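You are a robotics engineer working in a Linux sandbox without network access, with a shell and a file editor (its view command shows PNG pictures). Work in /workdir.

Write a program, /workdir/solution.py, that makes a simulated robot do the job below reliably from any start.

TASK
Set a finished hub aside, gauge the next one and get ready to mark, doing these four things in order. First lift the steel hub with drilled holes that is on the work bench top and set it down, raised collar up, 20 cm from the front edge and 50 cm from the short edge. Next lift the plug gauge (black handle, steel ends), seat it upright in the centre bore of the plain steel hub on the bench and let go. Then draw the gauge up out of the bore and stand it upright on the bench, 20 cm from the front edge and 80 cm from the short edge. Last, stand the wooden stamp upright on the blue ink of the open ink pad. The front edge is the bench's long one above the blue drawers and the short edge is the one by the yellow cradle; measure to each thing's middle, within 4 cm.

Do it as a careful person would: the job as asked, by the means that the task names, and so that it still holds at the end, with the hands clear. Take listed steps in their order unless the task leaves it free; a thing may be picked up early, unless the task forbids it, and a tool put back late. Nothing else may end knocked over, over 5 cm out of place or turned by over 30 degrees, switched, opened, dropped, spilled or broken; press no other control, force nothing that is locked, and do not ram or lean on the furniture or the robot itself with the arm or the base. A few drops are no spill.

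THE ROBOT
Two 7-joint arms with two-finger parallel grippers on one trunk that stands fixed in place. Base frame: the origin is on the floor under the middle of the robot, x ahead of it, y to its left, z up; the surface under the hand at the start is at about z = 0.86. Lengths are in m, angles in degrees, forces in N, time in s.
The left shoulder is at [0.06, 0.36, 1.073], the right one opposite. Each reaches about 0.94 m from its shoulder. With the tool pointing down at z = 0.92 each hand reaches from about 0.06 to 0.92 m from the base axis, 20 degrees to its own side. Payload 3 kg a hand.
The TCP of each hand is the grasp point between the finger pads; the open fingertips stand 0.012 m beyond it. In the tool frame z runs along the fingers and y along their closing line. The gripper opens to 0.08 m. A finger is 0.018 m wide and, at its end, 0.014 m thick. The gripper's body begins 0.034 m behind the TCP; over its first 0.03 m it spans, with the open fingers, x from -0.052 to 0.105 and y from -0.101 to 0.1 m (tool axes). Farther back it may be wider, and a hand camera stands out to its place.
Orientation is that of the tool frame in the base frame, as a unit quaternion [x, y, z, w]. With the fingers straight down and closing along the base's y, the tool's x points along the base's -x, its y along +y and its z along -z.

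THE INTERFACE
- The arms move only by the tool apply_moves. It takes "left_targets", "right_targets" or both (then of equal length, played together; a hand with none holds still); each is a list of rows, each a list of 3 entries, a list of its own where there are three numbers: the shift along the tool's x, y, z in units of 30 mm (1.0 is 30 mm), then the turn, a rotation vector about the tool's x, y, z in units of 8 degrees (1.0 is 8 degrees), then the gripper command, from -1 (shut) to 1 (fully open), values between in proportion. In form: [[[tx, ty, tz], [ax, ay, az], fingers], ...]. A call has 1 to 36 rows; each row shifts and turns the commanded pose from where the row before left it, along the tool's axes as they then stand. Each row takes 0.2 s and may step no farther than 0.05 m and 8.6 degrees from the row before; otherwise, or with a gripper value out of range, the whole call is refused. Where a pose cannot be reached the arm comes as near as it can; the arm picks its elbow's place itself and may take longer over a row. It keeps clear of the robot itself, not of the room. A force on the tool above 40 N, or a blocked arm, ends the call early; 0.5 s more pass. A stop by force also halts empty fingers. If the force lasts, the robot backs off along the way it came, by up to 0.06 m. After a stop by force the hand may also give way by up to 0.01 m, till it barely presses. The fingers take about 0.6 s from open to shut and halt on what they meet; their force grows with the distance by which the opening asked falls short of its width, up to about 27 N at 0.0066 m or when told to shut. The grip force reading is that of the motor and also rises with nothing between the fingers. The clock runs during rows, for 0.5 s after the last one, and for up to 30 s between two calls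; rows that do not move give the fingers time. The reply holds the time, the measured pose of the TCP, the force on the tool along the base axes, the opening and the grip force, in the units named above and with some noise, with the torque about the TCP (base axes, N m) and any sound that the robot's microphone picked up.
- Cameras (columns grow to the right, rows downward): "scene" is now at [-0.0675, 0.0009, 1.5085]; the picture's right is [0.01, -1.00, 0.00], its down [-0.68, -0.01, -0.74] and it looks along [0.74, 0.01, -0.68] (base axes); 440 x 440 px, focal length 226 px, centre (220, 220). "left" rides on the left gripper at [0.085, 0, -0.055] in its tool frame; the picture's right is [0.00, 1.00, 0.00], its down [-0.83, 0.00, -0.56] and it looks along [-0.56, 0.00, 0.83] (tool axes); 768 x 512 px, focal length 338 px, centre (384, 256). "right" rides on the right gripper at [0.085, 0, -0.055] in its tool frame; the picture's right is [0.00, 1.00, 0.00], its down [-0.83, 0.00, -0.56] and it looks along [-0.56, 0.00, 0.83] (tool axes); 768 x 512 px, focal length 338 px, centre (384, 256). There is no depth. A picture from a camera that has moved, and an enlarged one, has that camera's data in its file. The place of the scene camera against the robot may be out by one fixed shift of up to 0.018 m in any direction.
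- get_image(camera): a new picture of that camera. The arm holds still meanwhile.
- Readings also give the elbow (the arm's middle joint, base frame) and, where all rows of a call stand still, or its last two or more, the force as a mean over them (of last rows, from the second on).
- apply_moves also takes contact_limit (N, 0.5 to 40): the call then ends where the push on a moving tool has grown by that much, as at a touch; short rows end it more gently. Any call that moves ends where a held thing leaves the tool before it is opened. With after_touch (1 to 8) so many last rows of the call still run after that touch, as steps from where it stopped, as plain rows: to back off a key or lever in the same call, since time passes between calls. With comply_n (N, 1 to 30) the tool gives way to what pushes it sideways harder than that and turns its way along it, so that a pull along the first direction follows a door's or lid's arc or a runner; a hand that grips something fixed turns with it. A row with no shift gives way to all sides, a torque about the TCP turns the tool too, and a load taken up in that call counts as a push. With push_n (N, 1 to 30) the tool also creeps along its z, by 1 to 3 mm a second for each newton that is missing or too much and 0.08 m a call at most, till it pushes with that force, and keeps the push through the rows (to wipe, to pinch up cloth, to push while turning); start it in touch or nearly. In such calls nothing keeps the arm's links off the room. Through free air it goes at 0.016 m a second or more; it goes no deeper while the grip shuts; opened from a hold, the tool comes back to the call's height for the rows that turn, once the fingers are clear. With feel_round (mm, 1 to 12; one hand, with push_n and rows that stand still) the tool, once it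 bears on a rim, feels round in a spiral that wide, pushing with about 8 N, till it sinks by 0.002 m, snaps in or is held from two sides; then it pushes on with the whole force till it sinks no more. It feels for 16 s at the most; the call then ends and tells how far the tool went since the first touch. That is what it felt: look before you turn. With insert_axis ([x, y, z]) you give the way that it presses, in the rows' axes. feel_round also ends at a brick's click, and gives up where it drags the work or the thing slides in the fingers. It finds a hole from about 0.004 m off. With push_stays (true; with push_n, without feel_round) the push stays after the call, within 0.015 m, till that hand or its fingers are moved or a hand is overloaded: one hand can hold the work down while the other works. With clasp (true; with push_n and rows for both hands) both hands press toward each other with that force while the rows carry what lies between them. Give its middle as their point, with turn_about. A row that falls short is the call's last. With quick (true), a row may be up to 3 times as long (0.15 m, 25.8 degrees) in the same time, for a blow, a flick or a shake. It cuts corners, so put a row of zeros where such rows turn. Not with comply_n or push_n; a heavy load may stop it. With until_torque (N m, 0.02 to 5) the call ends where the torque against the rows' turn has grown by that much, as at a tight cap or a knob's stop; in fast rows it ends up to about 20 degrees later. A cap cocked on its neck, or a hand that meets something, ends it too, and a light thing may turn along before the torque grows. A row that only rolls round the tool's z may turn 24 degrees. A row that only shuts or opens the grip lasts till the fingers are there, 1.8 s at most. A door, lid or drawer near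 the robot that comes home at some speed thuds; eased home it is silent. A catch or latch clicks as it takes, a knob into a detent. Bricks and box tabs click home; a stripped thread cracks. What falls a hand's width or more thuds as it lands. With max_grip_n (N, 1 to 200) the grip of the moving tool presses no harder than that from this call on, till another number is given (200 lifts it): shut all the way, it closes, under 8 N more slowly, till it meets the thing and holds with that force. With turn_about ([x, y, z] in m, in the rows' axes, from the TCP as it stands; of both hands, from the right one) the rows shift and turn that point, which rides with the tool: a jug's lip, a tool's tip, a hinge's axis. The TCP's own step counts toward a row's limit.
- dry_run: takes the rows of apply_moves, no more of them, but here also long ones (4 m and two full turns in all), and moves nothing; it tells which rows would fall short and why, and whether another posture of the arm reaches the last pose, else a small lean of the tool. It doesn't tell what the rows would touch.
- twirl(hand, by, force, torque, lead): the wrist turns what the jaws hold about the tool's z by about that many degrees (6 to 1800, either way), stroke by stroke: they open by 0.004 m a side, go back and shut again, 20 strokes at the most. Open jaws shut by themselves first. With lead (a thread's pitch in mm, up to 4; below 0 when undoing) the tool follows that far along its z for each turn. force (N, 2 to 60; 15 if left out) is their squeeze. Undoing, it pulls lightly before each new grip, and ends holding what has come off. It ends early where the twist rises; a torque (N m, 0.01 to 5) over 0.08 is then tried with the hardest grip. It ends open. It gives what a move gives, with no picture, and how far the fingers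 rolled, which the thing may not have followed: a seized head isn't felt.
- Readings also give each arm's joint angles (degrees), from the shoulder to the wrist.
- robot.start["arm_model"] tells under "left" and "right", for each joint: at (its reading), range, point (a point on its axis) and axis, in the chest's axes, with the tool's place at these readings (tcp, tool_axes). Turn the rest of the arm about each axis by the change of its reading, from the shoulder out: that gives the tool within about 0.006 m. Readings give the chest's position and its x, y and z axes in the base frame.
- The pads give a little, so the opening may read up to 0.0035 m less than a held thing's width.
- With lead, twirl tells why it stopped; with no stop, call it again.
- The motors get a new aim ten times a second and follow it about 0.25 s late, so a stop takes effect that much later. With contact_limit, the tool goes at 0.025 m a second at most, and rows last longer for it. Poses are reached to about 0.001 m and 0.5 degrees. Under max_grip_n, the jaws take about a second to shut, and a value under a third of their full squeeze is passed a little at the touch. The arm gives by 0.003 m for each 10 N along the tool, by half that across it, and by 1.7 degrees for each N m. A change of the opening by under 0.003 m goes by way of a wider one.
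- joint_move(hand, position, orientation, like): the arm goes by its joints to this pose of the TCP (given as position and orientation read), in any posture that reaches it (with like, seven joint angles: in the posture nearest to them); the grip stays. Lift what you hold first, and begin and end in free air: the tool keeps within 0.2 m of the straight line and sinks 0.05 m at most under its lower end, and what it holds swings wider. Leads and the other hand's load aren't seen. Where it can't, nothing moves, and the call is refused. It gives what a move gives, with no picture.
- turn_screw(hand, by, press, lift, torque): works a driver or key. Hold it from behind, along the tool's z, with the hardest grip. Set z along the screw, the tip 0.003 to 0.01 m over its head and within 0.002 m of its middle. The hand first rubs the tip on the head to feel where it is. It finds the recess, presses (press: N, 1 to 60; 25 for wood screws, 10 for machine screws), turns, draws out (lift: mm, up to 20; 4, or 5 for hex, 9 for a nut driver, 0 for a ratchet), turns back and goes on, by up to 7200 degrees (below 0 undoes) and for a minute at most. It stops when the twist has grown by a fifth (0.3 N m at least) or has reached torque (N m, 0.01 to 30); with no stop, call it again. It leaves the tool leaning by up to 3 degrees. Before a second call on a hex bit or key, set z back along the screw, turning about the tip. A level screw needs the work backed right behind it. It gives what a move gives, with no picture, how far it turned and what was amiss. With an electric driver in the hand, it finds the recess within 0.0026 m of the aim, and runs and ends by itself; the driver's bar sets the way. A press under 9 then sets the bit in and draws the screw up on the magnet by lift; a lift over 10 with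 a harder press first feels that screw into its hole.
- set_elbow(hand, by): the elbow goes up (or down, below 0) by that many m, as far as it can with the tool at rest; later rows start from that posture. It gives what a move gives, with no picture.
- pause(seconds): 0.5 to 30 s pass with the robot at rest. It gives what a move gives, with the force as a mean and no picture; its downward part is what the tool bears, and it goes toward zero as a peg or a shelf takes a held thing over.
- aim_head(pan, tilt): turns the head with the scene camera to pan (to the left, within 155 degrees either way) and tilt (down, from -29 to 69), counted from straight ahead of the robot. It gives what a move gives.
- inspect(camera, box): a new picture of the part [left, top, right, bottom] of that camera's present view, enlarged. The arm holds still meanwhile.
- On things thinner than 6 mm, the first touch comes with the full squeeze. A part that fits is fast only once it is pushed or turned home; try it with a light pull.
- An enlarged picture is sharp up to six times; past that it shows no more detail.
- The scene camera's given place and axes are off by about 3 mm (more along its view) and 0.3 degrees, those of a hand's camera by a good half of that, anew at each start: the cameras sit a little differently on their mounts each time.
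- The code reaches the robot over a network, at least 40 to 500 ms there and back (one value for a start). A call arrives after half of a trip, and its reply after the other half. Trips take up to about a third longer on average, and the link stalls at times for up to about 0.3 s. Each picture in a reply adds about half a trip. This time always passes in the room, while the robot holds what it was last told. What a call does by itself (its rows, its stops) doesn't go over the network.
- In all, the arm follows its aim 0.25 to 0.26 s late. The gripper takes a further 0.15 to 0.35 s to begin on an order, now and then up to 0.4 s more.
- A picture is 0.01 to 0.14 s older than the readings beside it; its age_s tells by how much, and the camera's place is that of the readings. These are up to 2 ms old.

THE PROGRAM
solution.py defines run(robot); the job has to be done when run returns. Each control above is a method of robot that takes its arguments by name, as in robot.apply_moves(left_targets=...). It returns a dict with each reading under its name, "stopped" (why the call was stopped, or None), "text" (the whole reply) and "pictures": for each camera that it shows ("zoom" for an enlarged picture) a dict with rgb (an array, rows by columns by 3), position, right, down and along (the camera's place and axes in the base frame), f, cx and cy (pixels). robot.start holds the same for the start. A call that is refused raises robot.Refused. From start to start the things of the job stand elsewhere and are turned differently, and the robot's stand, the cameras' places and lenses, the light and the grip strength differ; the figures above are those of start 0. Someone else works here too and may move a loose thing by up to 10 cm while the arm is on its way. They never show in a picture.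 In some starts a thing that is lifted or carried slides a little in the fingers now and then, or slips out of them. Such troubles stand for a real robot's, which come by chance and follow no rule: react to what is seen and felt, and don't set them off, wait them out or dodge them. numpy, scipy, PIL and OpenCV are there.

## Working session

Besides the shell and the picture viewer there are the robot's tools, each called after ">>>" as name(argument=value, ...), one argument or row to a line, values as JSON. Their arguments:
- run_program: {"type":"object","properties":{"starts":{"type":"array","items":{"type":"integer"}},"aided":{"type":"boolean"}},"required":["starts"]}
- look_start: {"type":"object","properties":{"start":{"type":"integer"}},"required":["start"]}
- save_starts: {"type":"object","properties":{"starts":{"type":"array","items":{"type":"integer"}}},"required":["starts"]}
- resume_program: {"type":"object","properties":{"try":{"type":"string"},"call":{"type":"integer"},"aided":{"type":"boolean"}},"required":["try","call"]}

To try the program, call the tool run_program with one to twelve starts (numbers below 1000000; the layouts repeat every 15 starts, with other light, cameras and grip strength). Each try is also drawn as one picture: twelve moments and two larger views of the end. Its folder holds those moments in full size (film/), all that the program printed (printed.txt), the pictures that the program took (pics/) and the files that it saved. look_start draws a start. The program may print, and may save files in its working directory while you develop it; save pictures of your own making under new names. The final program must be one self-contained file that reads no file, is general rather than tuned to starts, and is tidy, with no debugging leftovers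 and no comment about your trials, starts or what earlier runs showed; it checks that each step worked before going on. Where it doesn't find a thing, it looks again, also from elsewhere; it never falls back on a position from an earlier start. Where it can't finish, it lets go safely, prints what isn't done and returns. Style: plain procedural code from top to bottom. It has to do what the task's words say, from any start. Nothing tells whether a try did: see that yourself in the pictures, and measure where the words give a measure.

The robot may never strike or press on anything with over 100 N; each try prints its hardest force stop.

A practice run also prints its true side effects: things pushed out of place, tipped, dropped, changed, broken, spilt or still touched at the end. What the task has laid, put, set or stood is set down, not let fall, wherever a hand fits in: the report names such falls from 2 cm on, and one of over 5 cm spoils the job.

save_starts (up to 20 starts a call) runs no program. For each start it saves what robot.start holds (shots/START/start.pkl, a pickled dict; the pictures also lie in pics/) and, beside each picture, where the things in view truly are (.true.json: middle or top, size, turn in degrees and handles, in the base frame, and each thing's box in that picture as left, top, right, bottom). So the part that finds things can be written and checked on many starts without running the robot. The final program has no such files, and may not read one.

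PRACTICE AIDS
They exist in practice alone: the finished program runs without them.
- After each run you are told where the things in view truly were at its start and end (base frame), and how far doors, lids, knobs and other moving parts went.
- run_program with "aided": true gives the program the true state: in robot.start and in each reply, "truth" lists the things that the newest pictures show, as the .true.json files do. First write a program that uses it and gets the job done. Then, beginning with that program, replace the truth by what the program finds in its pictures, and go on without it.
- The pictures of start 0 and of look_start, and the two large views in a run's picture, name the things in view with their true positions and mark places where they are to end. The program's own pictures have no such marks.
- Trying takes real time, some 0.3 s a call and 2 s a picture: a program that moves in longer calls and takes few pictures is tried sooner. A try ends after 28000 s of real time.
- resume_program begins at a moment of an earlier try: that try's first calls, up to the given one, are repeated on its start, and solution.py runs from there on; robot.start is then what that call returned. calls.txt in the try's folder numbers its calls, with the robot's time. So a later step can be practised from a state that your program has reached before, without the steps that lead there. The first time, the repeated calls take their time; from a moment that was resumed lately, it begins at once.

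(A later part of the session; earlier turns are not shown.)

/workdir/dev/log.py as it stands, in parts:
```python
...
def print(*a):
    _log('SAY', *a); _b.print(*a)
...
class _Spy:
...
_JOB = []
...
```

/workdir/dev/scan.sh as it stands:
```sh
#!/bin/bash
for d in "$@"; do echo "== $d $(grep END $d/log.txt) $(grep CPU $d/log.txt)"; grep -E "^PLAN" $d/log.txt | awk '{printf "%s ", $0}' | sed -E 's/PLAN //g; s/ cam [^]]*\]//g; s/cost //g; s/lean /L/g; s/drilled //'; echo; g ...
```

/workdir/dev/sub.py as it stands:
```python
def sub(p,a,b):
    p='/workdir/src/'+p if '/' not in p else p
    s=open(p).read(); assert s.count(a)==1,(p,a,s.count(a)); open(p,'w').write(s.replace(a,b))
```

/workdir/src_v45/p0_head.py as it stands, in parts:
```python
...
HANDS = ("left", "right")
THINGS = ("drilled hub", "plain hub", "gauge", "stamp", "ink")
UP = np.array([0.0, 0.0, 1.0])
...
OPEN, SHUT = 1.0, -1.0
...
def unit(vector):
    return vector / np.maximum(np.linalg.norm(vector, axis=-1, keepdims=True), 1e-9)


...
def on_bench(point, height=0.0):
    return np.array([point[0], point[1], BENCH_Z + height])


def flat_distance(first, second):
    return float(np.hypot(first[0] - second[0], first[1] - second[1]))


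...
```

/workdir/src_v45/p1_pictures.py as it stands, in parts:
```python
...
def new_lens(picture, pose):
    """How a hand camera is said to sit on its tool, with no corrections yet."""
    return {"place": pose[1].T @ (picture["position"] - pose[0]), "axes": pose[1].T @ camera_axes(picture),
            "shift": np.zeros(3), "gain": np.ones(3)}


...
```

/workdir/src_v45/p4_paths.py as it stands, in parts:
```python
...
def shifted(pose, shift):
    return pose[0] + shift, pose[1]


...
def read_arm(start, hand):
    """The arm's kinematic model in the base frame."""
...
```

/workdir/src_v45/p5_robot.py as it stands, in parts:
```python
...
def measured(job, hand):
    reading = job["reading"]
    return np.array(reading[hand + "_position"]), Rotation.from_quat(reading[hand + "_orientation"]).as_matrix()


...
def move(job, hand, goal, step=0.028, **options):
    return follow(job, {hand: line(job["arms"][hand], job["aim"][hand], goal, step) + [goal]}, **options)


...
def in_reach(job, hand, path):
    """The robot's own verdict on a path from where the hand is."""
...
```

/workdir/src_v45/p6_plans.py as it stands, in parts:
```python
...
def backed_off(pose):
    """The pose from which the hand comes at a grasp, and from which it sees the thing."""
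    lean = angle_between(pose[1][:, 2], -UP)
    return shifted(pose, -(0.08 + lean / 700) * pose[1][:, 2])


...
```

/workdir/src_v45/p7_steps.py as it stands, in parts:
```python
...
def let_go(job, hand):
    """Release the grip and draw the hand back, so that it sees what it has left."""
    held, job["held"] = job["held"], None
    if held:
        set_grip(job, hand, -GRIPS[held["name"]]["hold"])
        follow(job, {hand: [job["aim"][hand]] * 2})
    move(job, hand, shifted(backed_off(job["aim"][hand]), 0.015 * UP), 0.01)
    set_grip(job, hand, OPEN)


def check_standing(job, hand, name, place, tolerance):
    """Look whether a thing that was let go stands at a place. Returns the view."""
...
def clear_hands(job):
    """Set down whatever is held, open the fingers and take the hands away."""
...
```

>>> run_program(
  starts=[96,99,100,103],
  aided=true,
)

```text
start 96: the program ran to its end; ended at 404 s after 149 calls; force stops 0; side effects: none; picture: runs/048_start96/film.png
truly, at the start (base frame, m): drilled steel hub middle [0.727, 0.317, 0.877], turned 166.0 degrees; work bench top [0.79, -0.2, 0.86], turned -90.0 degrees; bore plug gauge middle [0.657, 0.076, 0.93], turned 14.0 degrees; hub bore top [0.814, -0.182, 0.86], turned 46.0 degrees; rubber stamp middle [0.441, -0.065, 0.899], turned -88.0 degrees; ink pad top [0.518, -0.4, 0.874], turned 89.0 degrees; ink pad middle [0.482, -0.399, 0.868], turned 89.0 degrees; plain steel hub middle [0.814, -0.182, 0.877], turned 86.0 degrees; left bench drawer middle [0.541, 0.3, 0.731], slid to 0.0 (shut 0.0, open 0.34); right bench drawer middle [0.541, -0.42, 0.731], slid to 0.0 (shut 0.0, open 0.34); small spray bottle trigger middle [1.011, 0.07, 1.04], turned to -0.0 degrees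 (shut 0.0, open 20.0)
truly, at the end (base frame, m): drilled steel hub middle [0.574, 0.37, 0.877], turned 164.0 degrees; work bench top [0.79, -0.2, 0.86], turned -90.0 degrees; bore plug gauge middle [0.57, 0.07, 0.93], turned 15.0 degrees; hub bore top [0.814, -0.182, 0.86], turned 46.0 degrees; rubber stamp middle [0.52, -0.398, 0.913], turned -89.0 degrees; ink pad top [0.518, -0.4, 0.874], turned 89.0 degrees; ink pad middle [0.482, -0.399, 0.868], turned 89.0 degrees
truly, parts that move: left bench drawer slides from 0 (shut) to 340 (open) mm: 0 at the start, 0 to 0 on the way, 0 at the end; right bench drawer slides from 0 (shut) to 340 (open) mm: 0 at the start, 0 to 0 on the way, 0 at the end; small spray bottle trigger turns from 0 (shut) to 20 (open) degrees: -0 at the start, -0 to -0 on the way, -0 at the end; feeder index button slides from 0 (shut) to 4 (open) mm: -0 at the start, -0 to -0 on the way, -0 at the end
Trying to seat the gauge in the plain hub: the gauge is not in the fingers
All four steps are done.

start 99: the program ran to its end; ended at 402 s after 147 calls; force stops 0; side effects: none; picture: runs/048_start99/film.png
truly, at the start (base frame, m): drilled steel hub middle [0.818, 0.273, 0.877], turned -33.0 degrees; work bench top [0.79, -0.2, 0.86], turned -90.0 degrees; bore plug gauge middle [0.74, 0.038, 0.93], turned 148.0 degrees; hub bore top [0.873, -0.152, 0.86], turned 51.0 degrees; rubber stamp middle [0.635, -0.248, 0.899], turned 106.0 degrees; ink pad top [0.506, -0.234, 0.874], turned 106.0 degrees; ink pad middle [0.471, -0.244, 0.868], turned 106.0 degrees; left bench drawer middle [0.541, 0.3, 0.731], slid to 0.0 (shut 0.0, open 0.34)
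truly, at the end (base frame, m): drilled steel hub middle [0.571, 0.369, 0.877], turned -32.0 degrees; work bench top [0.79, -0.2, 0.86], turned -90.0 degrees; bore plug gauge middle [0.569, 0.071, 0.93], turned 146.0 degrees; hub bore top [0.873, -0.152, 0.86], turned 51.0 degrees; rubber stamp middle [0.506, -0.233, 0.913], turned 106.0 degrees; ink pad top [0.506, -0.234, 0.874], turned 106.0 degrees
truly, parts that move: left bench drawer slides from 0 (shut) to 340 (open) mm: 0 at the start, 0 to 0 on the way, 0 at the end; small spray bottle trigger turns from 0 (shut) to 20 (open) degrees: -0 at the start, -0 to -0 on the way, -0 at the end; right bench drawer slides from 0 (shut) to 340 (open) mm: 0 at the start, 0 to 0 on the way, 0 at the end; feeder index button slides from 0 (shut) to 4 (open) mm: -0 at the start, -0 to -0 on the way, -0 at the end; mark button slides from 0 (shut) to 4 (open) mm: -0 at the start, -0 to -0 on the way, -0 at the end
Trying to seat the gauge in the plain hub: the gauge is not in the fingers
All four steps are done.

start 100: the program ran to its end; ended at 325 s after 135 calls; force stops 0; side effects: none; picture: runs/048_start100/film.png
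truly, at the start (base frame, m): drilled steel hub middle [0.757, 0.254, 0.877], turned -167.0 degrees; work bench top [0.79, -0.2, 0.86], turned -90.0 degrees; bore plug gauge middle [0.969, 0.195, 0.93], turned 55.0 degrees; hub bore top [0.852, -0.2, 0.86], turned -38.0 degrees; rubber stamp middle [0.704, -0.002, 0.899], turned -32.0 degrees; ink pad top [0.556, -0.384, 0.874], turned 100.0 degrees; ink pad middle [0.52, -0.39, 0.868], turned 100.0 degrees; plain steel hub middle [0.852, -0.2, 0.877], turned 2.0 degrees; left bench drawer middle [0.541, 0.3, 0.731], slid to 0.0 (shut 0.0, open 0.34)
truly, at the end (base frame, m): drilled steel hub middle [0.573, 0.367, 0.877], turned -166.0 degrees; work bench top [0.79, -0.2, 0.86], turned -90.0 degrees; bore plug gauge middle [0.571, 0.068, 0.93], turned 75.0 degrees; hub bore top [0.852, -0.2, 0.86], turned -38.0 degrees; rubber stamp middle [0.557, -0.382, 0.913], turned -81.0 degrees; ink pad top [0.556, -0.384, 0.874], turned 100.0 degrees
truly, parts that move: left bench drawer slides from 0 (shut) to 340 (open) mm: 0 at the start, 0 to 0 on the way, 0 at the end; small spray bottle trigger turns from 0 (shut) to 20 (open) degrees: -0 at the start, -0 to -0 on the way, -0 at the end; right bench drawer slides from 0 (shut) to 340 (open) mm: 0 at the start, 0 to 0 on the way, 0 at the end; feeder index button slides from 0 (shut) to 4 (open) mm: -0 at the start, -0 to -0 on the way, -0 at the end; mark button slides from 0 (shut) to 4 (open) mm: -0 at the start, -0 to -0 on the way, -0 at the end
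All four steps are done.

start 103: the program ran to its end; ended at 305 s after 122 calls; force stops 0; side effects: none; picture: runs/048_start103/film.png
truly, at the start (base frame, m): drilled steel hub middle [0.704, 0.16, 0.877], turned 166.0 degrees; work bench top [0.69, -0.25, 0.86], turned -90.0 degrees; bore plug gauge middle [0.606, -0.028, 0.93], turned 167.0 degrees; hub bore top [0.779, -0.257, 0.86], turned -37.0 degrees; rubber stamp middle [0.617, -0.259, 0.899], turned 105.0 degrees; ink pad top [0.362, -0.344, 0.874], turned -74.0 degrees; ink pad middle [0.397, -0.334, 0.868], turned -74.0 degrees; plain steel hub middle [0.779, -0.257, 0.877], turned 3.0 degrees; feeder index button middle [0.675, -0.645, 0.93], slid to -0.0 (shut 0.0, open 0.004); small spray bottle trigger middle [0.911, 0.02, 1.04], turned to -0.0 degrees (shut 0.0, open 20.0); right bench drawer middle [0.441, -0.47, 0.731], slid to 0.0 (shut 0.0, open 0.34); mark button middle [0.675, -0.718, 0.93], slid to -0.0 (shut 0.0, open 0.004); wire brush middle [0.94, 0.27, 0.88], turned -87.0 degrees
truly, at the end (base frame, m): drilled steel hub middle [0.473, 0.319, 0.877], turned 166.0 degrees; work bench top [0.69, -0.25, 0.86], turned -90.0 degrees; bore plug gauge middle [0.47, 0.016, 0.93], turned 166.0 degrees; hub bore top [0.779, -0.257, 0.86], turned -37.0 degrees; rubber stamp middle [0.359, -0.345, 0.913], turned 105.0 degrees; ink pad top [0.362, -0.344, 0.874], turned -74.0 degrees; ink pad middle [0.397, -0.334, 0.868], turned -74.0 degrees; feeder index button middle [0.675, -0.645, 0.93], slid to -0.0 (shut 0.0, open 0.004)
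truly, parts that move: feeder index button slides from 0 (shut) to 4 (open) mm: -0 at the start, -0 to -0 on the way, -0 at the end; small spray bottle trigger turns from 0 (shut) to 20 (open) degrees: -0 at the start, -0 to -0 on the way, -0 at the end; right bench drawer slides from 0 (shut) to 340 (open) mm: 0 at the start, 0 to 0 on the way, 0 at the end; mark button slides from 0 (shut) to 4 (open) mm: -0 at the start, -0 to -0 on the way, -0 at the end; left bench drawer slides from 0 (shut) to 340 (open) mm: 0 at the start, 0 to 0 on the way, 0 at the end
All four steps are done.
```

```bash
cd /workdir && sed -n 136,215p runs/047_start100/calls.txt | awk '{printf "%s:%s:%s ", $1,$2,substr($4,1,3)}' | fold -w 200; echo; python - <<'E'
import json,glob
for f in sorted(glob.glob('runs/047_start100/pics/*.json'))[36:]:
    j=json.load(open(f)); print(f.split('/')[-1], {k:(v) for k,v in j.items() if k in('position','along')})
E
dev/scan.sh runs/048_* | cut -c1-200 | grep -v "^   #.*P10"
```

```text
136:326.8:app 137:327.1:dry 138:332.8:app 139:334.4:pau 140:337.7:app 141:339.1:app 142:342.8:app 143:347.1:app 144:347.2:get 145:347.5:get 146:351.0:app 147:351.2:get 148:351.4:get 149:353.7:app 150:
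353.9:get 151:354.1:get 152:355.9:app 153:356.0:get 154:356.3:get 155:358.0:app 156:358.1:get 157:358.4:get 158:391.3:app 159:391.5:dry 160:396.2:app 161:396.3:get 162:398.6:app 163:398.7:get 164:402.
0:app 165:403.9:app 166:411.0:app 167:411.2:get 168:411.8:dry 169:413.7:app 170:414.7:app 171:416.0:app 172:420.5:app 173:422.0:app 174:423.0:app 175:424.7:app 176:425.7:app 177:426.8:app 178:431.1:ap
p 179:431.2:get 180:431.5:get 181:435.1:app 182:435.3:get 183:435.6:get 184:437.9:app 185:438.1:get 186:438.3:get 187:440.0:app 188:440.2:get 189:440.4:get 190:442.2:app 191:442.4:get 192:442.8:get 19
3:469.5:app 194:469.7:dry 195:473.6:app 196:473.7:get 197:475.9:app 198:476.0:get 199:479.7:app 200:481.3:app 201:481.7:dry 202:485.1:app 203:485.3:get 204:486.6:app 205:487.9:app 206:492.3:app 207:49
3.8:app 208:494.8:app 209:498.1:app 210:498.2:get 211:502.3:app 212:505.6:app 213:505.7:get 214:505.9:get 215:509.5:app 
133_right.json {'position': [0.7175, -0.227, 1.1142], 'along': [0.7947, 0.1597, -0.5857]}
135_right.json {'position': [0.7406, -0.2228, 1.0594], 'along': [0.7958, 0.1583, -0.5845]}
144_right.json {'position': [0.7566, -0.2204, 1.0626], 'along': [0.7968, 0.1617, -0.5823]}
149_right.json {'position': [0.4764, 0.0481, 1.0431], 'along': [0.793, 0.1611, -0.5875]}
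156_right.json {'position': [0.4389, 0.0413, 1.1311], 'along': [0.7954, 0.1602, -0.5846]}
160_right.json {'position': [0.585, -0.0327, 1.049], 'along': [0.7349, 0.1842, -0.6527]}
162_right.json {'position': [0.6008, -0.0294, 0.9933], 'along': [0.7348, 0.1841, -0.6529]}
173_left.json {'position': [0.3484, 0.6286, 1.3384], 'along': [0.3809, 0.0051, -0.9246]}
174_right.json {'position': [0.3462, -0.0911, 1.34], 'along': [0.3837, 0.0043, -0.9234]}
177_left.json {'position': [0.3604, 0.2668, 1.3571], 'along': [0.5025, 0.0037, -0.8645]}
178_right.json {'position': [0.3589, -0.3504, 1.3608], 'along': [0.5016, 0.0062, -0.8651]}
180_left.json {'position': [0.372, 0.4284, 1.3043], 'along': [0.8496, 0.0005, -0.5275]}
181_right.json {'position': [0.3682, -0.1601, 1.3055], 'along': [0.8504, 0.0065, -0.5261]}
183_left.json {'position': [0.4131, 0.3486, 1.3526], 'along': [0.8494, 0.0001, -0.5279]}
184_right.json {'position': [0.4108, -0.2397, 1.3545], 'along': [0.8505, 0.0062, -0.5259]}
186_left.json {'position': [0.4424, 0.429, 1.4028], 'along': [0.8493, -0.0002, -0.5279]}
187_right.json {'position': [0.4381, -0.1596, 1.4048], 'along': [0.8504, 0.0061, -0.526]}
192_right.json {'position': [0.4559, -0.3651, 1.0255], 'along': [0.5747, 0.2708, -0.7723]}
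194_right.json {'position': [0.4593, -0.3679, 0.9776], 'along': [0.5755, 0.2656, -0.7735]}
198_right.json {'position': [0.6195, -0.2888, 1.048], 'along': [-0.4863, -0.2523, -0.8366]}
211_left.json {'position': [0.31, 0.5576, 1.3186], 'along': [0.3844, 0.0045, -0.9232]}
212_right.json {'position': [0.3091, -0.1608, 1.3221], 'along': [0.3748, 0.0029, -0.9271]}
214_left.json {'position': [0.3232, 0.1967, 1.3356], 'along': [0.5101, 0.0111, -0.8601]}
215_right.json {'position': [0.3204, -0.4199, 1.3408], 'along': [0.503, 0.0064, -0.8643]}
218_left.json {'position': [0.334, 0.3578, 1.2811], 'along': [0.8532, 0.0073, -0.5216]}
219_right.json {'position': [0.3315, -0.2294, 1.2867], 'along': [0.8495, 0.0015, -0.5277]}
221_left.json {'position': [0.3729, 0.2775, 1.3325], 'along': [0.8532, 0.0068, -0.5216]}
222_right.json {'position': [0.3722, -0.3105, 1.3365], 'along': [0.8495, 0.0011, -0.5277]}
224_left.json {'position': [0.4014, 0.3573, 1.3822], 'along': [0.853, 0.0068, -0.5219]}
225_right.json {'position': [0.4026, -0.2313, 1.387], 'along': [0.8495, 0.0009, -0.5276]}
230_right.json {'position': [0.4848, -0.2649, 1.0477], 'along': [0.7388, 0.1675, -0.6529]}
232_right.json {'position': [0.4957, -0.2636, 0.9949], 'along': [0.7385, 0.1629, -0.6543]}
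237_right.json {'position': [0.4638, -0.3777, 0.9877], 'along': [0.7552, -0.0273, -0.6548]}
245_right.json {'position': [0.4313, -0.3793, 1.0771], 'along': [0.7562, -0.0321, -0.6536]}
248_left.json {'position': [0.2615, 0.4876, 1.2968], 'along': [0.3904, 0.0081, -0.9206]}
249_right.json {'position': [0.2592, -0.2286, 1.3011], 'along': [0.3799, 0.0023, -0.925]}
251_left.json {'position': [0.2741, 0.1264, 1.3143], 'along': [0.5139, 0.008, -0.8578]}
252_right.json {'position': [0.2694, -0.489, 1.3216], 'along': [0.5013, -0.0009, -0.8652]}
254_left.json {'position': [0.2846, 0.2886, 1.2607], 'along': [0.8543, 0.0005, -0.5198]}
255_right.json {'position': [0.2812, -0.2977, 1.2655], 'along': [0.8494, -0.0048, -0.5277]}
257_left.json {'position': [0.3237, 0.208, 1.3105], 'along': [0.8541, 0.0002, -0.5201]}
258_right.json {'position': [0.3201, -0.3782, 1.3146], 'along': [0.8494, -0.0048, -0.5277]}
260_left.json {'position': [0.355, 0.2879, 1.3603], 'along': [0.854, 0.0007, -0.5203]}
261_right.json {'position': [0.3518, -0.2988, 1.3668], 'along': [0.8496, -0.0048, -0.5275]}
== runs/048_start100 END t 324.6 calls 135 pics 40 CPU 90 MB 301
hub left 0.0 L0 gauge None gauge left 3.6 L50 gauge right 1.1 L20 gauge right 0.4 L20 stamp right 0.7 L15 
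   JM left 145.6 [0.3801, 0.5604, 1.2496] [2.6, -35.9, -24.3, 122.8, -13.9, 90.7, -17.5] t: 145.6
  BORE [ 853.  -199.8  860. ] err [1.  0.2]
   #71 t=179.8 r n=16 8 C [ 852.3 -199.7  990.2] F[ 0.4 -0.5 -4.4] gap 45.9 N32 TOUCH15 
== runs/048_start103 END t 304.8 calls 122 pics 36 CPU 99 MB 311
hub left 0.3 L0 gauge right 0.0 L20 gauge right 0.0 L20 gauge right 0.0 L20 stamp left 0.0 L15 
  BORE [ 778.7 -257.4  860. ] err [-0.3 -0.4]
   #54 t=150.3 r n=16 8 C [ 779.3 -257.4 1000. ] F[-0.8 -0.1 -9.9] gap 45.9 N30 TOUCH11 
== runs/048_start96 END t 403.5 calls 149 pics 48 CPU 139 MB 328
hub left 0.0 L0 gauge right 0.0 L20 gauge right 0.0 L20 gauge right 0.0 L20 gauge right 0.0 L20 gauge right 0.0 L20 stamp right 0.7 L15 
   #48 t=148.6 r n=11  [ 758.5  -95.8 1038.6] F[ 0.  -1.2  0.2] gap 0.2 N25 STOP stopped in row 11 (right hand): the held thing left the too
SAY Trying to seat the gauge in the plain hub: the gauge is not in the fingers
  BORE [ 815.2 -182.7  860. ] err [ 1.2 -0.7]
   #85 t=247.6 r n=16 8 C [ 814.1 -183.2  999.1] F[ -0.8   0.8 -14.8] gap 45.7 N32 TOUCH11 
== runs/048_start99 END t 401.9 calls 147 pics 48 CPU 101 MB 309
hub left 0.0 L0 gauge right 0.0 L20 gauge right 0.0 L20 gauge right 0.0 L20 gauge right 0.0 L20 gauge right 0.0 L20 stamp left 0.0 L15 
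   #46 t=138.5 r n=7  [ 741.9   37.7 1038.8] F[-0.8 -0.6 -0.2] gap 0.0 N15 STOP stopped in row 7 (right hand): the held thing left the tool;
SAY Trying to seat the gauge in the plain hub: the gauge is not in the fingers
  BORE [ 873.8 -152.5  860. ] err [ 0.8 -0.5]
   #83 t=233.3 r n=16 8 C [ 874.6 -151.5 1003.1] F[-0.4  0.9 -5.2] gap 46.1 N31 TOUCH11 
```

```bash
cd /workdir && cat src/p4_paths.py
```

```text
# ---------------------------------------------------------------- paths and their rating

TOOL_DOWN = np.diag([-1.0, 1.0, -1.0])
TRAVEL_Z = BENCH_Z + 0.29
MARGIN = 0.04

# Spheres (x, y, z, radius) in the tool frame that cover the hand, its camera and the wrist.
HAND_SPHERES = np.array([(0, y, -0.064, 0.034) for y in np.linspace(-0.072, 0.072, 5)]
                        + [(-0.026, 0, -0.06, 0.027), (0.05, 0, -0.07, 0.022), (0.085, 0, -0.058, 0.026),
                           (0, 0, -0.12, 0.05), (0, 0, -0.17, 0.055), (0, 0, -0.22, 0.06)])
FINGER_SPHERES = np.array([(0, side * y, z, radius) for side in (1, -1)
                           for y, z, radius in ((0.047, 0.001, 0.011), (0.058, -0.022, 0.013))])

# Spheres in each thing's own frame. The hub's reach below it by as much as the arm sags under it.
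SPHERES = {
    "hub": np.vstack([np.column_stack([circle(0.079, 0.002, 20), np.full(20, 0.017)]),
                      np.column_stack([circle(0.055, 0.004, 10), np.full(10, 0.018)]),
                      np.column_stack([circle(0.022, 0.016, 6), np.full(6, 0.02)])]),
    "gauge": np.array([(0, 0, 0.018, 0.025), (0, 0, 0.055, 0.014), (0, 0, 0.085, 0.014), (0, 0, 0.125, 0.025)]),
    "stamp": np.array([(0.015, 0, 0.014, 0.021), (-0.015, 0, 0.014, 0.021), (0, 0, 0.061, 0.018)]),
    "ink": np.column_stack([box_corners((-0.035, 0, 0.035), np.linspace(-0.09, 0.09, 7), (-0.02,)),
                            np.full(21, 0.022)]),
}


def tool_rotation(way, lean, spin=0.0):
    """Fingers down, leaning toward a direction, with the camera behind them unless spun."""
    return turn(UP, way) @ turn((0, 1, 0), -lean) @ turn(UP, spin) @ TOOL_DOWN


def other_hand(hand):
    return HANDS[1 - HANDS.index(hand)]


def rest_pose(hand):
    return np.array([0.38, 0.56 if hand == "left" else -0.56, 1.25]), tool_rotation(0, 0)


def shifted(pose, shift):
    return pose[0] + shift, pose[1]


def compose(pose, inner):
    return pose[0] + pose[1] @ inner[0], pose[1] @ inner[1]


def inverse(pose):
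    return -pose[1].T @ pose[0], pose[1].T


def placed(spheres, pose):
    return np.column_stack([pose[0] + spheres[:, :3] @ pose[1].T, spheres[:, 3]])


def eased(count):
    """Fractions of the way for that many rows, gentle at both ends."""
    run = np.arange(1, count + 1) / count
    return run - 0.7 * np.sin(2 * np.pi * run) / (2 * np.pi)


def pose_numbers(arm, pose):
    """Position, lean and spin, with the spin unwound the way that the last joint allows."""
    down = pose[1][:, 2]
    lean = unit(np.cross(-UP, down)) * np.radians(angle_between(-UP, down))
    level = Rotation.from_rotvec(-lean).as_matrix() @ pose[1] @ TOOL_DOWN
    middle = bearing(pose[0] - 0.2 * down - arm["points"][0]) + arm["middle_spin"]
    spin = middle + (bearing(level[:, 0]) - middle + 180) % 360 - 180
    return np.array([*pose[0], *lean, np.radians(spin)])


def line(arm, start, goal, step=0.028):
    """A path, as a list of poses, straight from one pose to another."""
    first, last = pose_numbers(arm, start), pose_numbers(arm, goal)
    change = last - first
    degrees = np.degrees(np.linalg.norm(change[3:6]) + abs(change[6]))
    count = int(np.ceil(max(np.linalg.norm(change[:3]) / step, degrees / 4.9, 1)))
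    numbers = first + eased(count)[:, None] * change
    rotations = (Rotation.from_rotvec(numbers[:, 3:6]) * Rotation.from_rotvec(numbers[:, 6:] * UP)).as_matrix()
    return list(zip(numbers[:, :3], rotations @ TOOL_DOWN))


def lines(arm, poses, step=0.028):
    return [pose for start, goal in zip(poses, poses[1:]) for pose in line(arm, start, goal, step)]


def swing(start, pivot, axis, angles, shifts=0.0):
    """A path that turns the tool rigidly about an axis through a pivot."""
    turns = Rotation.from_rotvec(np.outer(np.radians(angles), unit(axis))).as_matrix()
    return list(zip(pivot + turns @ (start[0] - pivot) + shifts, turns @ start[1]))


def travel_path(arm, start, goal):
    """Up, over and down, for an empty hand."""
    if flat_distance(start[0], goal[0]) < 0.03 and angle_between(start[1][:, 0], goal[1][:, 0]) < 12:
        return line(arm, start, goal)
    high = []
    for position, rotation in (start, goal):
        rise = max(TRAVEL_Z - position[2], 0.0)
        inward = unit((arm["points"][0] - position) * (1, 1, 0))
        stretch = max(flat_distance(position, arm["points"][0]) - 0.7, 0.0)
        high.append((position + rise * UP + min(stretch, 0.6 * rise) * inward, rotation))
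    return lines(arm, [start, *high, goal])


def carry_path(start, middle, goal, spin, rise, detour):
    """A level carry that takes the load's middle to a goal and turns it about the vertical."""
    way = goal - middle
    aside = detour * unit(np.cross(UP, way))
    run = eased(int(np.ceil(max((np.linalg.norm(way) + 1.5 * abs(detour)) / 0.018, abs(spin) / 3.5, 2))))
    shifts = np.outer(run, way * (1, 1, 0)) + np.outer(np.sin(np.pi * run), aside) + rise * UP
    lift = [shifted(start, share * rise * UP) for share in eased(int(np.ceil(abs(rise) / 0.012)))]
    path = lift + swing(start, middle, UP, run * spin, shifts)
    drop = way[2] - rise
    return path + [shifted(path[-1], share * drop * UP) for share in eased(int(np.ceil(abs(drop) / 0.012)))]


def raising_path(start, thing, floor, rise, spin, shift):
    """A path that tips a lying thing upright over the edge of its foot while it turns and shifts it."""
    origin, axis = thing[0], thing[1][:, 2]
    hinge = unit(np.cross(axis, UP))
    edge = origin + (origin[2] - BENCH_Z - floor) * np.cross(axis, hinge)
    run = eased(int(np.hypot(100, spin) / 3.5))[:, None]
    turns = (Rotation.from_rotvec(run * spin * UP, degrees=True)
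             * Rotation.from_rotvec(run * angle_between(axis, UP) * hinge, degrees=True)).as_matrix()
    lift = [shifted(start, share * rise * UP) for share in eased(4)]
    shifts = (rise + 0.01 * run ** 3) * UP + run * shift
    return lift + list(zip(edge + turns @ (start[0] - edge) + shifts, turns @ start[1]))


def read_arm(start, hand):
    """The arm's kinematic model in the base frame."""
    model = start["arm_model"][hand]
    chest, axes = np.array(start["chest position"]), np.array(start["chest axes"])
    limits = np.radians(model["range"])
    joint_axes = unit(np.array(model["axis"]) @ axes)
    tool = Rotation.from_matrix((np.array(model["tool_axes"]) @ axes).T).as_matrix()
    return {"at": np.radians(model["at"]), "limits": limits, "axes": joint_axes,
            "points": chest + np.array(model["point"]) @ axes, "tcp": chest + np.array(model["tcp"]) @ axes,
            "tool": tool, "middle_spin": -np.degrees(limits[6].mean()) * np.sign(joint_axes[6] @ tool[:, 2])}


def arm_frames(arm, angles):
    """Joint axes, points on them and the tool's pose for many sets of joint angles."""
    rotation, shift = np.tile(np.eye(3), (len(angles), 1, 1)), np.zeros((len(angles), 3))
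    axes, points = [], []
    for joint in range(7):
        axes.append(rotation @ arm["axes"][joint])
        points.append(rotation @ arm["points"][joint] + shift)
        step = Rotation.from_rotvec(axes[-1] * (angles[:, joint, None] - arm["at"][joint])).as_matrix()
        rotation, shift = step @ rotation, (step @ (shift - points[-1])[..., None])[..., 0] + points[-1]
    return np.stack(axes, 1), np.stack(points, 1), rotation @ arm["tcp"] + shift, rotation @ arm["tool"]


def track(arm, angles, position, rotation):
    """Joint angles that follow the tool to the next pose, the joints' points and the miss."""
    low, high = arm["limits"].T + np.radians([[2, 2, 2, 26, 2, 2, 2], [-2] * 7])
    for iteration in range(4):
        axes, points, tcp, tool = arm_frames(arm, angles)
        twist = 0.5 * np.cross(tool, rotation, axis=1).sum(2)
        error = np.hstack([position - tcp, 0.2 * twist])
        if iteration == 3:
            return angles, points, np.linalg.norm(error, axis=1)
        jacobian = np.concatenate([np.cross(axes, tcp[:, None] - points), 0.2 * axes], 2)
        weights = np.clip(np.minimum(angles - low, high - angles) / 0.25, 0.1, 1)[..., None] * jacobian
        normal = jacobian.transpose(0, 2, 1) @ weights + 2e-5 * np.eye(6)
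        change = (weights @ np.linalg.solve(normal, error[..., None]))[..., 0]
        angles = np.clip(angles + np.clip(change, -0.3, 0.3), low, high)


def thing_spheres(job, ignore):
    parts = [placed(SPHERES[name.split()[-1]], (thing["origin"], thing["rotation"]))
             for name, thing in job["things"].items() if name not in ignore]
    return np.vstack(parts + [np.zeros((0, 4))])


def clearance(job, centres, others):
    """Distance from points to the mapped obstacles and to a set of spheres."""
    cells = np.moveaxis((centres - MAP_LOW) / CELL - 0.5, -1, 0)
    distance = ndimage.map_coordinates(job["field"], cells, order=1, mode="nearest")
    if len(others):
        squares = ((centres ** 2).sum(-1)[..., None] - 2 * centres @ others[:, :3].T
                   + (others[:, :3] ** 2).sum(1))
        distance = np.minimum(distance, (np.sqrt(np.maximum(squares, 0)) - others[:, 3]).min(-1))
    return distance


def rate(job, hand, paths, angles, name, supports, loads=None):
    """A cost for each path from reach, joint limits and clearance, and the joints at its end.

    The named thing is the one to be handled; it and the fingers may touch its supports.
    A cost of 100 or more means a collision, one of 1000 or more a pose out of reach.
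    """
    arm = job["arms"][hand]
    others = np.vstack([thing_spheres(job, [name]), placed(HAND_SPHERES, rest_pose(other_hand(hand)))])
    untouched = thing_spheres(job, [name, *supports])
    spheres = np.tile(np.vstack([HAND_SPHERES, FINGER_SPHERES]), (len(paths), 1, 1))
    if loads is not None:
        spheres = np.concatenate([spheres, loads], 1)
    radii = np.hstack([np.full((len(paths), 3), 0.075), spheres[..., 3]])
    body = 3 + len(HAND_SPHERES)
    angles = np.broadcast_to(angles, (len(paths), 7))
    room, slack, miss = np.ones(radii.shape), np.full((len(paths), 7), np.pi), np.zeros(len(paths))
    for index in range(1, max(map(len, paths)) + 2, 2):
        position, rotation = (np.array(part) for part in zip(*[path[min(index, len(path) - 1)] for path in paths]))
        angles, points, error = track(arm, angles, position, rotation)
        forearm = points[:, 4:5] + np.array([0, 0.3, 0.6])[:, None] * (points[:, 3:4] - points[:, 4:5])
        centres = np.concatenate([forearm, position[:, None] + spheres[..., :3] @ rotation.transpose(0, 2, 1)], 1)
        distance = np.hstack([clearance(job, centres[:, :body], others), clearance(job, centres[:, body:], untouched)])
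        room, miss = np.minimum(room, distance - radii), np.maximum(miss, error)
        room[:, :body] = np.minimum(room[:, :body], 3 * (centres[:, :body, 2] - radii[:, :body] - BENCH_Z - 0.002))
        limits = arm["limits"].T + np.radians([[0, 0, 0, 20, 0, 0, 0], [0] * 7])
        slack = np.minimum(slack, np.minimum(angles - limits[0], limits[1] - angles))
    margin = np.where(np.arange(radii.shape[1]) < body, MARGIN, MARGIN / 2)
    costs = (8 * (np.maximum(1 - room / margin, 0) ** 2).sum(1) + 100 * (room.min(1) < -0.006)
             + 4 * (np.maximum(1 - slack / np.radians(28), 0) ** 2).sum(1) + 1000 * (miss > 0.004))
    return costs, angles
```

```bash
cd /workdir && cat > solution.py <<'E'
import numpy as np
def run(robot):
    print(robot.start["text"][:1500])
    for k,v in robot.start.items():
        if k.startswith("right") or k=="stopped": print(k,v)
    print(robot.start["arm_model"]["right"]["range"] if "arm_model" in robot.start else None)
    robot.get_image(camera="right"); robot.get_image(camera="scene")
E
```

```text
(no output)
```

>>> resume_program(
  try="047_start100",
  call=175,
)

```text
start 100: the program ran to its end; ended at 421 s after 2 calls; force stops 0; side effects: none; picture: runs/049_start100/film.png
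truly, at the start (base frame, m): drilled steel hub middle [0.757, 0.254, 0.877], turned -167.0 degrees; work bench top [0.79, -0.2, 0.86], turned -90.0 degrees; bore plug gauge middle [0.969, 0.195, 0.93], turned 55.0 degrees; hub bore top [0.852, -0.2, 0.86], turned -38.0 degrees; rubber stamp middle [0.704, -0.002, 0.899], turned -32.0 degrees; ink pad top [0.556, -0.384, 0.874], turned 100.0 degrees; ink pad middle [0.52, -0.39, 0.868], turned 100.0 degrees; plain steel hub middle [0.852, -0.2, 0.877], turned 2.0 degrees; left bench drawer middle [0.541, 0.3, 0.731], slid to 0.0 (shut 0.0, open 0.34)
truly, at the end (base frame, m): drilled steel hub middle [0.575, 0.367, 0.877], turned -166.0 degrees; work bench top [0.79, -0.2, 0.86], turned -90.0 degrees; bore plug gauge middle [0.572, 0.069, 0.93], turned 74.0 degrees; hub bore top [0.852, -0.2, 0.86], turned -38.0 degrees; rubber stamp middle [0.603, -0.265, 0.899], turned -72.0 degrees; ink pad top [0.556, -0.384, 0.874], turned 100.0 degrees; ink pad middle [0.52, -0.39, 0.868], turned 100.0 degrees; plain steel hub middle [0.852, -0.2, 0.877], turned 2.0 degrees; right bench drawer middle [0.541, -0.42, 0.731], slid to 0.0 (shut 0.0, open 0.34)
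truly, parts that move: left bench drawer slides from 0 (shut) to 340 (open) mm: 0 at the start, 0 to 0 on the way, 0 at the end; small spray bottle trigger turns from 0 (shut) to 20 (open) degrees: -0 at the start, -0 to -0 on the way, -0 at the end; feeder index button slides from 0 (shut) to 4 (open) mm: -0 at the start, -0 to -0 on the way, -0 at the end; right bench drawer slides from 0 (shut) to 340 (open) mm: 0 at the start, 0 to 0 on the way, 0 at the end; mark button slides from 0 (shut) to 4 (open) mm: -0 at the start, -0 to -0 on the way, -0 at the end
t: 420.5
left_position: [0.3818, 0.5591, 1.2491]
left_orientation: [0.0, 1.0, 0.003, 0.004]
left_wrist_force: [0.0, 0.1, -0.1]
left_moment: [0.01, -0.03, 0.0]
left_finger_gap: 0.0799
left_grip_force: 0.0
left_joint angles: [-0.5, -35.4, -22.0, 123.4, -12.6, 89.5, -18.8]
left_elbow: [-0.0598, 0.39, 1.3742]
right_position: [0.6127, -0.2224, 0.9467]
right_orientation: [-0.185, 0.815, -0.142, -0.531]
right_wrist_force: [-0.2, 0.9, 0.3]
right_moment: [0.01, -0.04, -0.01]
right_finger_gap: 0.0797
right_grip_force: 0.0
right_joint angles: [20.3, 73.1, -5.0, 26.2, -11.4, 146.1, -15.3]
right_elbow: [0.3708, -0.2534, 1.0876]
right hand out of reach, approached as far as the arm can: row 3 (row 3: the arm is stretched; short by 0.003 m and 0.0 degrees)
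right joints allow a turn about the tool's z of: [150.0, -200.0]
chest position: [-0.0004, -0.0001, 1.073]
chest axes: [[1.0, 0.0, 0.0002], [0.0, 1.0, 0.0], [-0.0002, 0.0, 1.0]]
head pan, tilt: [5.9, 41.6]
stopped None
right_position [0.6127, -0.2224, 0.9467]
right_orientation [-0.185, 0.815, -0.142, -0.531]
right_wrist_force [-0.2, 0.9, 0.3]
right_moment [0.01, -0.04, -0.01]
right_finger_gap 0.0797
right_grip_force 0.0
right_joint angles [20.3, 73.1, -5.0, 26.2, -11.4, 146.1, -15.3]
right_elbow [0.3708, -0.2534, 1.0876]
right hand out of reach, approached as far as the arm can row 3 (row 3: the arm is stretched; short by 0.003 m and 0.0 degrees)
right joints allow a turn about the tool's z of [150.0, -200.0]
[[-164.0, 164.0], [-99.0, 99.0], [-164.0, 164.0], [6.0, 174.0], [-164.0, 164.0], [-33.0, 179.0], [-209.0, 119.0]]
```

```bash
cd /workdir && cat > solution.py <<'E'
def run(robot):
    print("\n".join(l for l in robot.start["text"].split("\n") if not l.startswith(("left","chest","head"))))
    robot.get_image(camera="right")
E
```

```text
(no output)
```

>>> resume_program(
  try="047_start103",
  call=69,
)

```text
start 103: the program ran to its end; ended at 186 s after 1 calls; force stops 0; side effects: none; picture: runs/050_start103/film.png
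truly, at the start (base frame, m): drilled steel hub middle [0.704, 0.16, 0.877], turned 166.0 degrees; work bench top [0.69, -0.25, 0.86], turned -90.0 degrees; bore plug gauge middle [0.606, -0.028, 0.93], turned 167.0 degrees; hub bore top [0.779, -0.257, 0.86], turned -37.0 degrees; rubber stamp middle [0.617, -0.259, 0.899], turned 105.0 degrees; ink pad top [0.362, -0.344, 0.874], turned -74.0 degrees; ink pad middle [0.397, -0.334, 0.868], turned -74.0 degrees; plain steel hub middle [0.779, -0.257, 0.877], turned 3.0 degrees; feeder index button middle [0.675, -0.645, 0.93], slid to -0.0 (shut 0.0, open 0.004); small spray bottle trigger middle [0.911, 0.02, 1.04], turned to -0.0 degrees (shut 0.0, open 20.0); right bench drawer middle [0.441, -0.47, 0.731], slid to 0.0 (shut 0.0, open 0.34); mark button middle [0.675, -0.718, 0.93], slid to -0.0 (shut 0.0, open 0.004); wire brush middle [0.94, 0.27, 0.88], turned -87.0 degrees
truly, at the end (base frame, m): drilled steel hub middle [0.472, 0.319, 0.877], turned 166.0 degrees; work bench top [0.69, -0.25, 0.86], turned -90.0 degrees; bore plug gauge middle [0.779, -0.257, 0.93], turned 166.0 degrees; hub bore top [0.779, -0.257, 0.86], turned -37.0 degrees; rubber stamp middle [0.617, -0.259, 0.899], turned 105.0 degrees; ink pad top [0.362, -0.344, 0.874], turned -74.0 degrees; plain steel hub middle [0.779, -0.257, 0.877], turned 3.0 degrees; bolt middle [0.98, -0.26, 0.883], turned -2.0 degrees; bolt middle [0.98, -0.29, 0.883], turned 0.0 degrees; bolt middle [0.98, -0.32, 0.883], turned 2.0 degrees; steel parts dish middle [0.98, -0.29, 0.881], turned -90.0 degrees; small spray bottle trigger middle [0.911, 0.02, 1.04], turned to -0.0 degrees (shut 0.0, open 20.0); sponge middle [0.97, -0.47, 0.876]; small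 spray bottle middle [0.94, 0.01, 0.972], turned -20.0 degrees; ink pad middle [0.397, -0.334, 0.868], turned -74.0 degrees
truly, parts that move: feeder index button slides from 0 (shut) to 4 (open) mm: -0 at the start, -0 to -0 on the way, -0 at the end; small spray bottle trigger turns from 0 (shut) to 20 (open) degrees: -0 at the start, -0 to -0 on the way, -0 at the end; right bench drawer slides from 0 (shut) to 340 (open) mm: 0 at the start, 0 to 0 on the way, 0 at the end; mark button slides from 0 (shut) to 4 (open) mm: -0 at the start, -0 to -0 on the way, -0 at the end; left bench drawer slides from 0 (shut) to 340 (open) mm: 0 at the start, 0 to 0 on the way, 0 at the end
t: 185.8
right_position: [0.7796, -0.2562, 1.0158]
right_orientation: [-0.069, 0.981, 0.013, 0.178]
right_wrist_force: [-0.7, 0.0, -1.1]
right_mean force: [0.16, -0.03, -4.05]
right_moment: [-0.01, 0.01, -0.03]
right_finger_gap: 0.0003
right_grip_force: 23.1
right_joint angles: [4.5, 24.8, 4.1, 99.3, -2.8, 35.3, 1.8]
right_elbow: [0.2668, -0.3378, 1.3252]
right joints allow a turn about the tool's z of: [150.0, -240.0]
stopped in row 6 (right hand): the held thing left the tool; the commanded pose is now the measured one
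```

>>> resume_program(
  try="047_start103",
  call=68,
)

```text
start 103: the program ran to its end; ended at 183 s after 1 calls; force stops 0; side effects: plug gauge is still touched; picture: runs/051_start103/film.png
truly, at the start (base frame, m): drilled steel hub middle [0.704, 0.16, 0.877], turned 166.0 degrees; work bench top [0.69, -0.25, 0.86], turned -90.0 degrees; bore plug gauge middle [0.606, -0.028, 0.93], turned 167.0 degrees; hub bore top [0.779, -0.257, 0.86], turned -37.0 degrees; rubber stamp middle [0.617, -0.259, 0.899], turned 105.0 degrees; ink pad top [0.362, -0.344, 0.874], turned -74.0 degrees; ink pad middle [0.397, -0.334, 0.868], turned -74.0 degrees; plain steel hub middle [0.779, -0.257, 0.877], turned 3.0 degrees; feeder index button middle [0.675, -0.645, 0.93], slid to -0.0 (shut 0.0, open 0.004); small spray bottle trigger middle [0.911, 0.02, 1.04], turned to -0.0 degrees (shut 0.0, open 20.0); right bench drawer middle [0.441, -0.47, 0.731], slid to 0.0 (shut 0.0, open 0.34); mark button middle [0.675, -0.718, 0.93], slid to -0.0 (shut 0.0, open 0.004); wire brush middle [0.94, 0.27, 0.88], turned -87.0 degrees
truly, at the end (base frame, m): drilled steel hub middle [0.472, 0.319, 0.877], turned 166.0 degrees; work bench top [0.69, -0.25, 0.86], turned -90.0 degrees; bore plug gauge middle [0.779, -0.257, 0.943], turned 166.0 degrees; hub bore top [0.779, -0.257, 0.86], turned -37.0 degrees; rubber stamp middle [0.617, -0.259, 0.899], turned 105.0 degrees; ink pad top [0.362, -0.344, 0.874], turned -74.0 degrees; plain steel hub middle [0.779, -0.257, 0.877], turned 3.0 degrees; bolt middle [0.98, -0.26, 0.883], turned -2.0 degrees; bolt middle [0.98, -0.29, 0.883], turned 0.0 degrees; bolt middle [0.98, -0.32, 0.883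], turned 2.0 degrees; steel parts dish middle [0.98, -0.29, 0.881], turned -90.0 degrees; small spray bottle trigger middle [0.911, 0.02, 1.04], turned to -0.0 degrees (shut 0.0, open 20.0); sponge middle [0.97, -0.47, 0.876]; small spray bottle middle [0.94, 0.01, 0.972], turned -20.0 degrees; ink pad middle [0.397, -0.334, 0.868], turned -74.0 degrees
truly, parts that move: feeder index button slides from 0 (shut) to 4 (open) mm: -0 at the start, -0 to -0 on the way, -0 at the end; small spray bottle trigger turns from 0 (shut) to 20 (open) degrees: -0 at the start, -0 to -0 on the way, -0 at the end; right bench drawer slides from 0 (shut) to 340 (open) mm: 0 at the start, 0 to 0 on the way, 0 at the end; mark button slides from 0 (shut) to 4 (open) mm: -0 at the start, -0 to -0 on the way, -0 at the end; left bench drawer slides from 0 (shut) to 340 (open) mm: 0 at the start, 0 to 0 on the way, 0 at the end
t: 183.0
right_position: [0.7801, -0.2564, 1.001]
right_orientation: [-0.07, 0.981, 0.014, 0.178]
right_wrist_force: [-0.9, 0.5, -8.7]
right_mean force: [-0.08, -0.05, -8.21]
right_moment: [0.06, 0.02, -0.03]
right_finger_gap: 0.0463
right_grip_force: 29.7
right_joint angles: [4.5, 25.9, 4.1, 99.9, -2.9, 33.6, 1.8]
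right_elbow: [0.2718, -0.3378, 1.3212]
right joints allow a turn about the tool's z of: [150.0, -240.0]
```

```bash
cd /workdir && python - <<'E'
import sys; sys.path.insert(0,'dev')
from sub import sub
sub('src/p4_paths.py','''def travel_path(arm, start, goal):
''','''def inward(arm, position):
    return unit((arm["points"][0] - position) * (1, 1, 0))


def travel_path(arm, start, goal):
''')
sub('src/p4_paths.py','''        inward = unit((arm["points"][0] - position) * (1, 1, 0))
        stretch = max(flat_distance(position, arm["points"][0]) - 0.7, 0.0)
        high.append((position + rise * UP + min(stretch, 0.6 * rise) * inward, rotation))
''','''        stretch = max(flat_distance(end, arm["points"][0]) for end in (position, position - 0.2 * rotation[:, 2]))
        high.append((position + rise * UP + np.clip(stretch - 0.7, 0, 0.6 * rise) * inward(arm, position), rotation))
''')
sub('src/p7_steps.py','''    """Release the grip and draw the hand back, so that it sees what it has left."""
''','''    """Release the grip and draw the hand back, or up if the arm is stretched, so that it sees what it has left."""
''')
sub('src/p7_steps.py','''    move(job, hand, shifted(backed_off(job["aim"][hand]), 0.015 * UP), 0.01)
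''','''    away = shifted(backed_off(job["aim"][hand]), 0.015 * UP)
    if not in_reach(job, hand, [away]):
        away = shifted(job["aim"][hand], 0.1 * UP + 0.015 * inward(job["arms"][hand], job["aim"][hand][0]))
    move(job, hand, away, 0.01)
''')
E
dev/build.sh; ls dev; cat >> solution.py <<'E'

def run(robot):
    np.set_printoptions(suppress=True, linewidth=200)
    spy = _Spy(robot); start = robot.start
    job = {"robot": spy, "reading": start, "held": None, "things": {}, "unseen": THINGS, "surveys": 0,
           "grip": dict.fromkeys(HANDS, OPEN), "arms": {hand: read_arm(start, hand) for hand in HANDS}}
    job["aim"] = {hand: measured(job, hand) for hand in HANDS}
    job["lens"] = {hand: new_lens(robot.get_image(camera=hand)["pictures"][hand], job["aim"][hand]) for hand in HANDS}
    _JOB[:] = [job]
    let_go(job, "right")
    print(job["reading"]["right_position"], job["reading"]["right_joint angles"])
    try:
        check_standing(job, "right", "stamp", on_bench((0.603, -0.265)), 0.05)
        print("seen", job["things"]["stamp"]["origin"])
    except Trouble as t: print("trouble", t)
    clear_hands(job)
    print(job["reading"]["right_position"], job["reading"]["right_joint angles"])
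E
```

```text
1809 solution.py
a.png
base.py
build.sh
exp1.py
exp10.py
exp11.py
exp12.py
exp13.py
exp14.py
exp2.py
exp3.py
exp4.py
exp5.py
exp6.py
exp7.py
exp8.py
exp9.py
fing.py
h0.png
h1.png
load.py
log.py
m1.png
m2.png
mem.py
mock.py
moved.py
prof.py
resume.py
scan.sh
show.py
sub.py
t0.py
t1.py
t10.py
t11.py
t12.png
t12.py
t13.py
t14.png
t14.py
t15.png
t15.py
t16.py
t17.png
t17.py
t18.py
t19.py
t2.py
t20.py
t21.py
t22.py
t23.py
t24.py
t25.py
t26.py
t27.py
t28.py
t3.py
t4.py
t5.py
t6.py
t7.py
t8.py
t9.py
truth.py
v1.png
v2.png
```

>>> resume_program(
  try="047_start100",
  call=174,
  aided=true,
)

```text
start 100: the program ran to its end; ended at 429 s after 6 calls; force stops 0; side effects: none; picture: runs/052_start100/film.png
truly, at the start (base frame, m): drilled steel hub middle [0.757, 0.254, 0.877], turned -167.0 degrees; work bench top [0.79, -0.2, 0.86], turned -90.0 degrees; bore plug gauge middle [0.969, 0.195, 0.93], turned 55.0 degrees; hub bore top [0.852, -0.2, 0.86], turned -38.0 degrees; rubber stamp middle [0.704, -0.002, 0.899], turned -32.0 degrees; ink pad top [0.556, -0.384, 0.874], turned 100.0 degrees; ink pad middle [0.52, -0.39, 0.868], turned 100.0 degrees; plain steel hub middle [0.852, -0.2, 0.877], turned 2.0 degrees; left bench drawer middle [0.541, 0.3, 0.731], slid to 0.0 (shut 0.0, open 0.34)
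truly, at the end (base frame, m): drilled steel hub middle [0.575, 0.367, 0.877], turned -166.0 degrees; work bench top [0.79, -0.2, 0.86], turned -90.0 degrees; bore plug gauge middle [0.572, 0.069, 0.93], turned 74.0 degrees; hub bore top [0.852, -0.2, 0.86], turned -38.0 degrees; rubber stamp middle [0.603, -0.265, 0.899], turned -72.0 degrees; ink pad top [0.556, -0.384, 0.874], turned 100.0 degrees; ink pad middle [0.52, -0.39, 0.868], turned 100.0 degrees
truly, parts that move: left bench drawer slides from 0 (shut) to 340 (open) mm: 0 at the start, 0 to 0 on the way, 0 at the end; small spray bottle trigger turns from 0 (shut) to 20 (open) degrees: -0 at the start, -0 to -0 on the way, -0 at the end; feeder index button slides from 0 (shut) to 4 (open) mm: -0 at the start, -0 to -0 on the way, -0 at the end; right bench drawer slides from 0 (shut) to 340 (open) mm: 0 at the start, 0 to 0 on the way, 0 at the end; mark button slides from 0 (shut) to 4 (open) mm: -0 at the start, -0 to -0 on the way, -0 at the end
[0.5911, -0.229, 1.0428] [19.9, 53.6, -2.1, 47.4, -13.4, 144.6, -14.1]
seen [ 0.60507541 -0.26334737  0.86      ]
[0.3812, -0.5599, 1.2508] [0.4, -35.1, -22.6, 122.7, -13.0, 90.5, -18.5]
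```

```bash
cd /workdir && cat dev/moved.py; cat dev/scan.sh; grep -l "fell short" runs/*/printed.txt
```

```text
import sys,json,glob,numpy as np,re
TN = {'drilled hub': 'drilled steel hub', 'plain hub': 'plain steel hub', 'gauge': 'bore plug gauge', 'stamp': 'rubber stamp', 'ink': 'ink pad_top'}
def truth(k):
    th={}
    for s in (k,):
        for f in glob.glob(f'/workdir/shots/{s}/pics/*.true.json'):
            for t in json.load(open(f))['things']: th[t['name']+('_top' if 'top' in t else '')]=t.get('centre',t.get('top'))
    if 'plain steel hub' not in th and 'hub bore_top' in th: th['plain steel hub']=th['hub bore_top']
    return th
for d in sys.argv[1:]:
    try: l=[x for x in open(d+'/log.txt') if x.startswith('SURVEY')][0][7:]
    except Exception: continue
    n=int(d.split('start')[1]); s=eval(l[:l.rindex('}')+1]); tr=truth(n%15)
    print(d,[int(1000*np.hypot(*(np.array(tr[b][:2])-s[a][0]))) if b in tr and a in s else None for a,b in TN.items()])
#!/bin/bash
for d in "$@"; do echo "== $d $(grep END $d/log.txt) $(grep CPU $d/log.txt)"; grep -E "^PLAN" $d/log.txt | awk '{printf "%s ", $0}' | sed -E 's/PLAN //g; s/ cam [^]]*\]//g; s/cost //g; s/lean /L/g; s/drilled //'; echo; grep -E "UNSEEN|BORE|STOP|SAY Tr|SAY Wh|dry:|JM " $d/log.txt | cut -c1-140; grep -E "SEE" $d/log.txt | awk '{for(i=1;i<=NF;i++) if($i=="moved" && $(i+1)>8) print}' | cut -c1-120;  awk '/BORE/{p=1} /SEE/{p=0} p&&/#/' $d/log.txt | grep -E "TOUCH| P[0-9]" | cut -c1-130; done
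runs/014_start0/printed.txt
runs/027_start4/printed.txt
runs/047_start100/printed.txt
```

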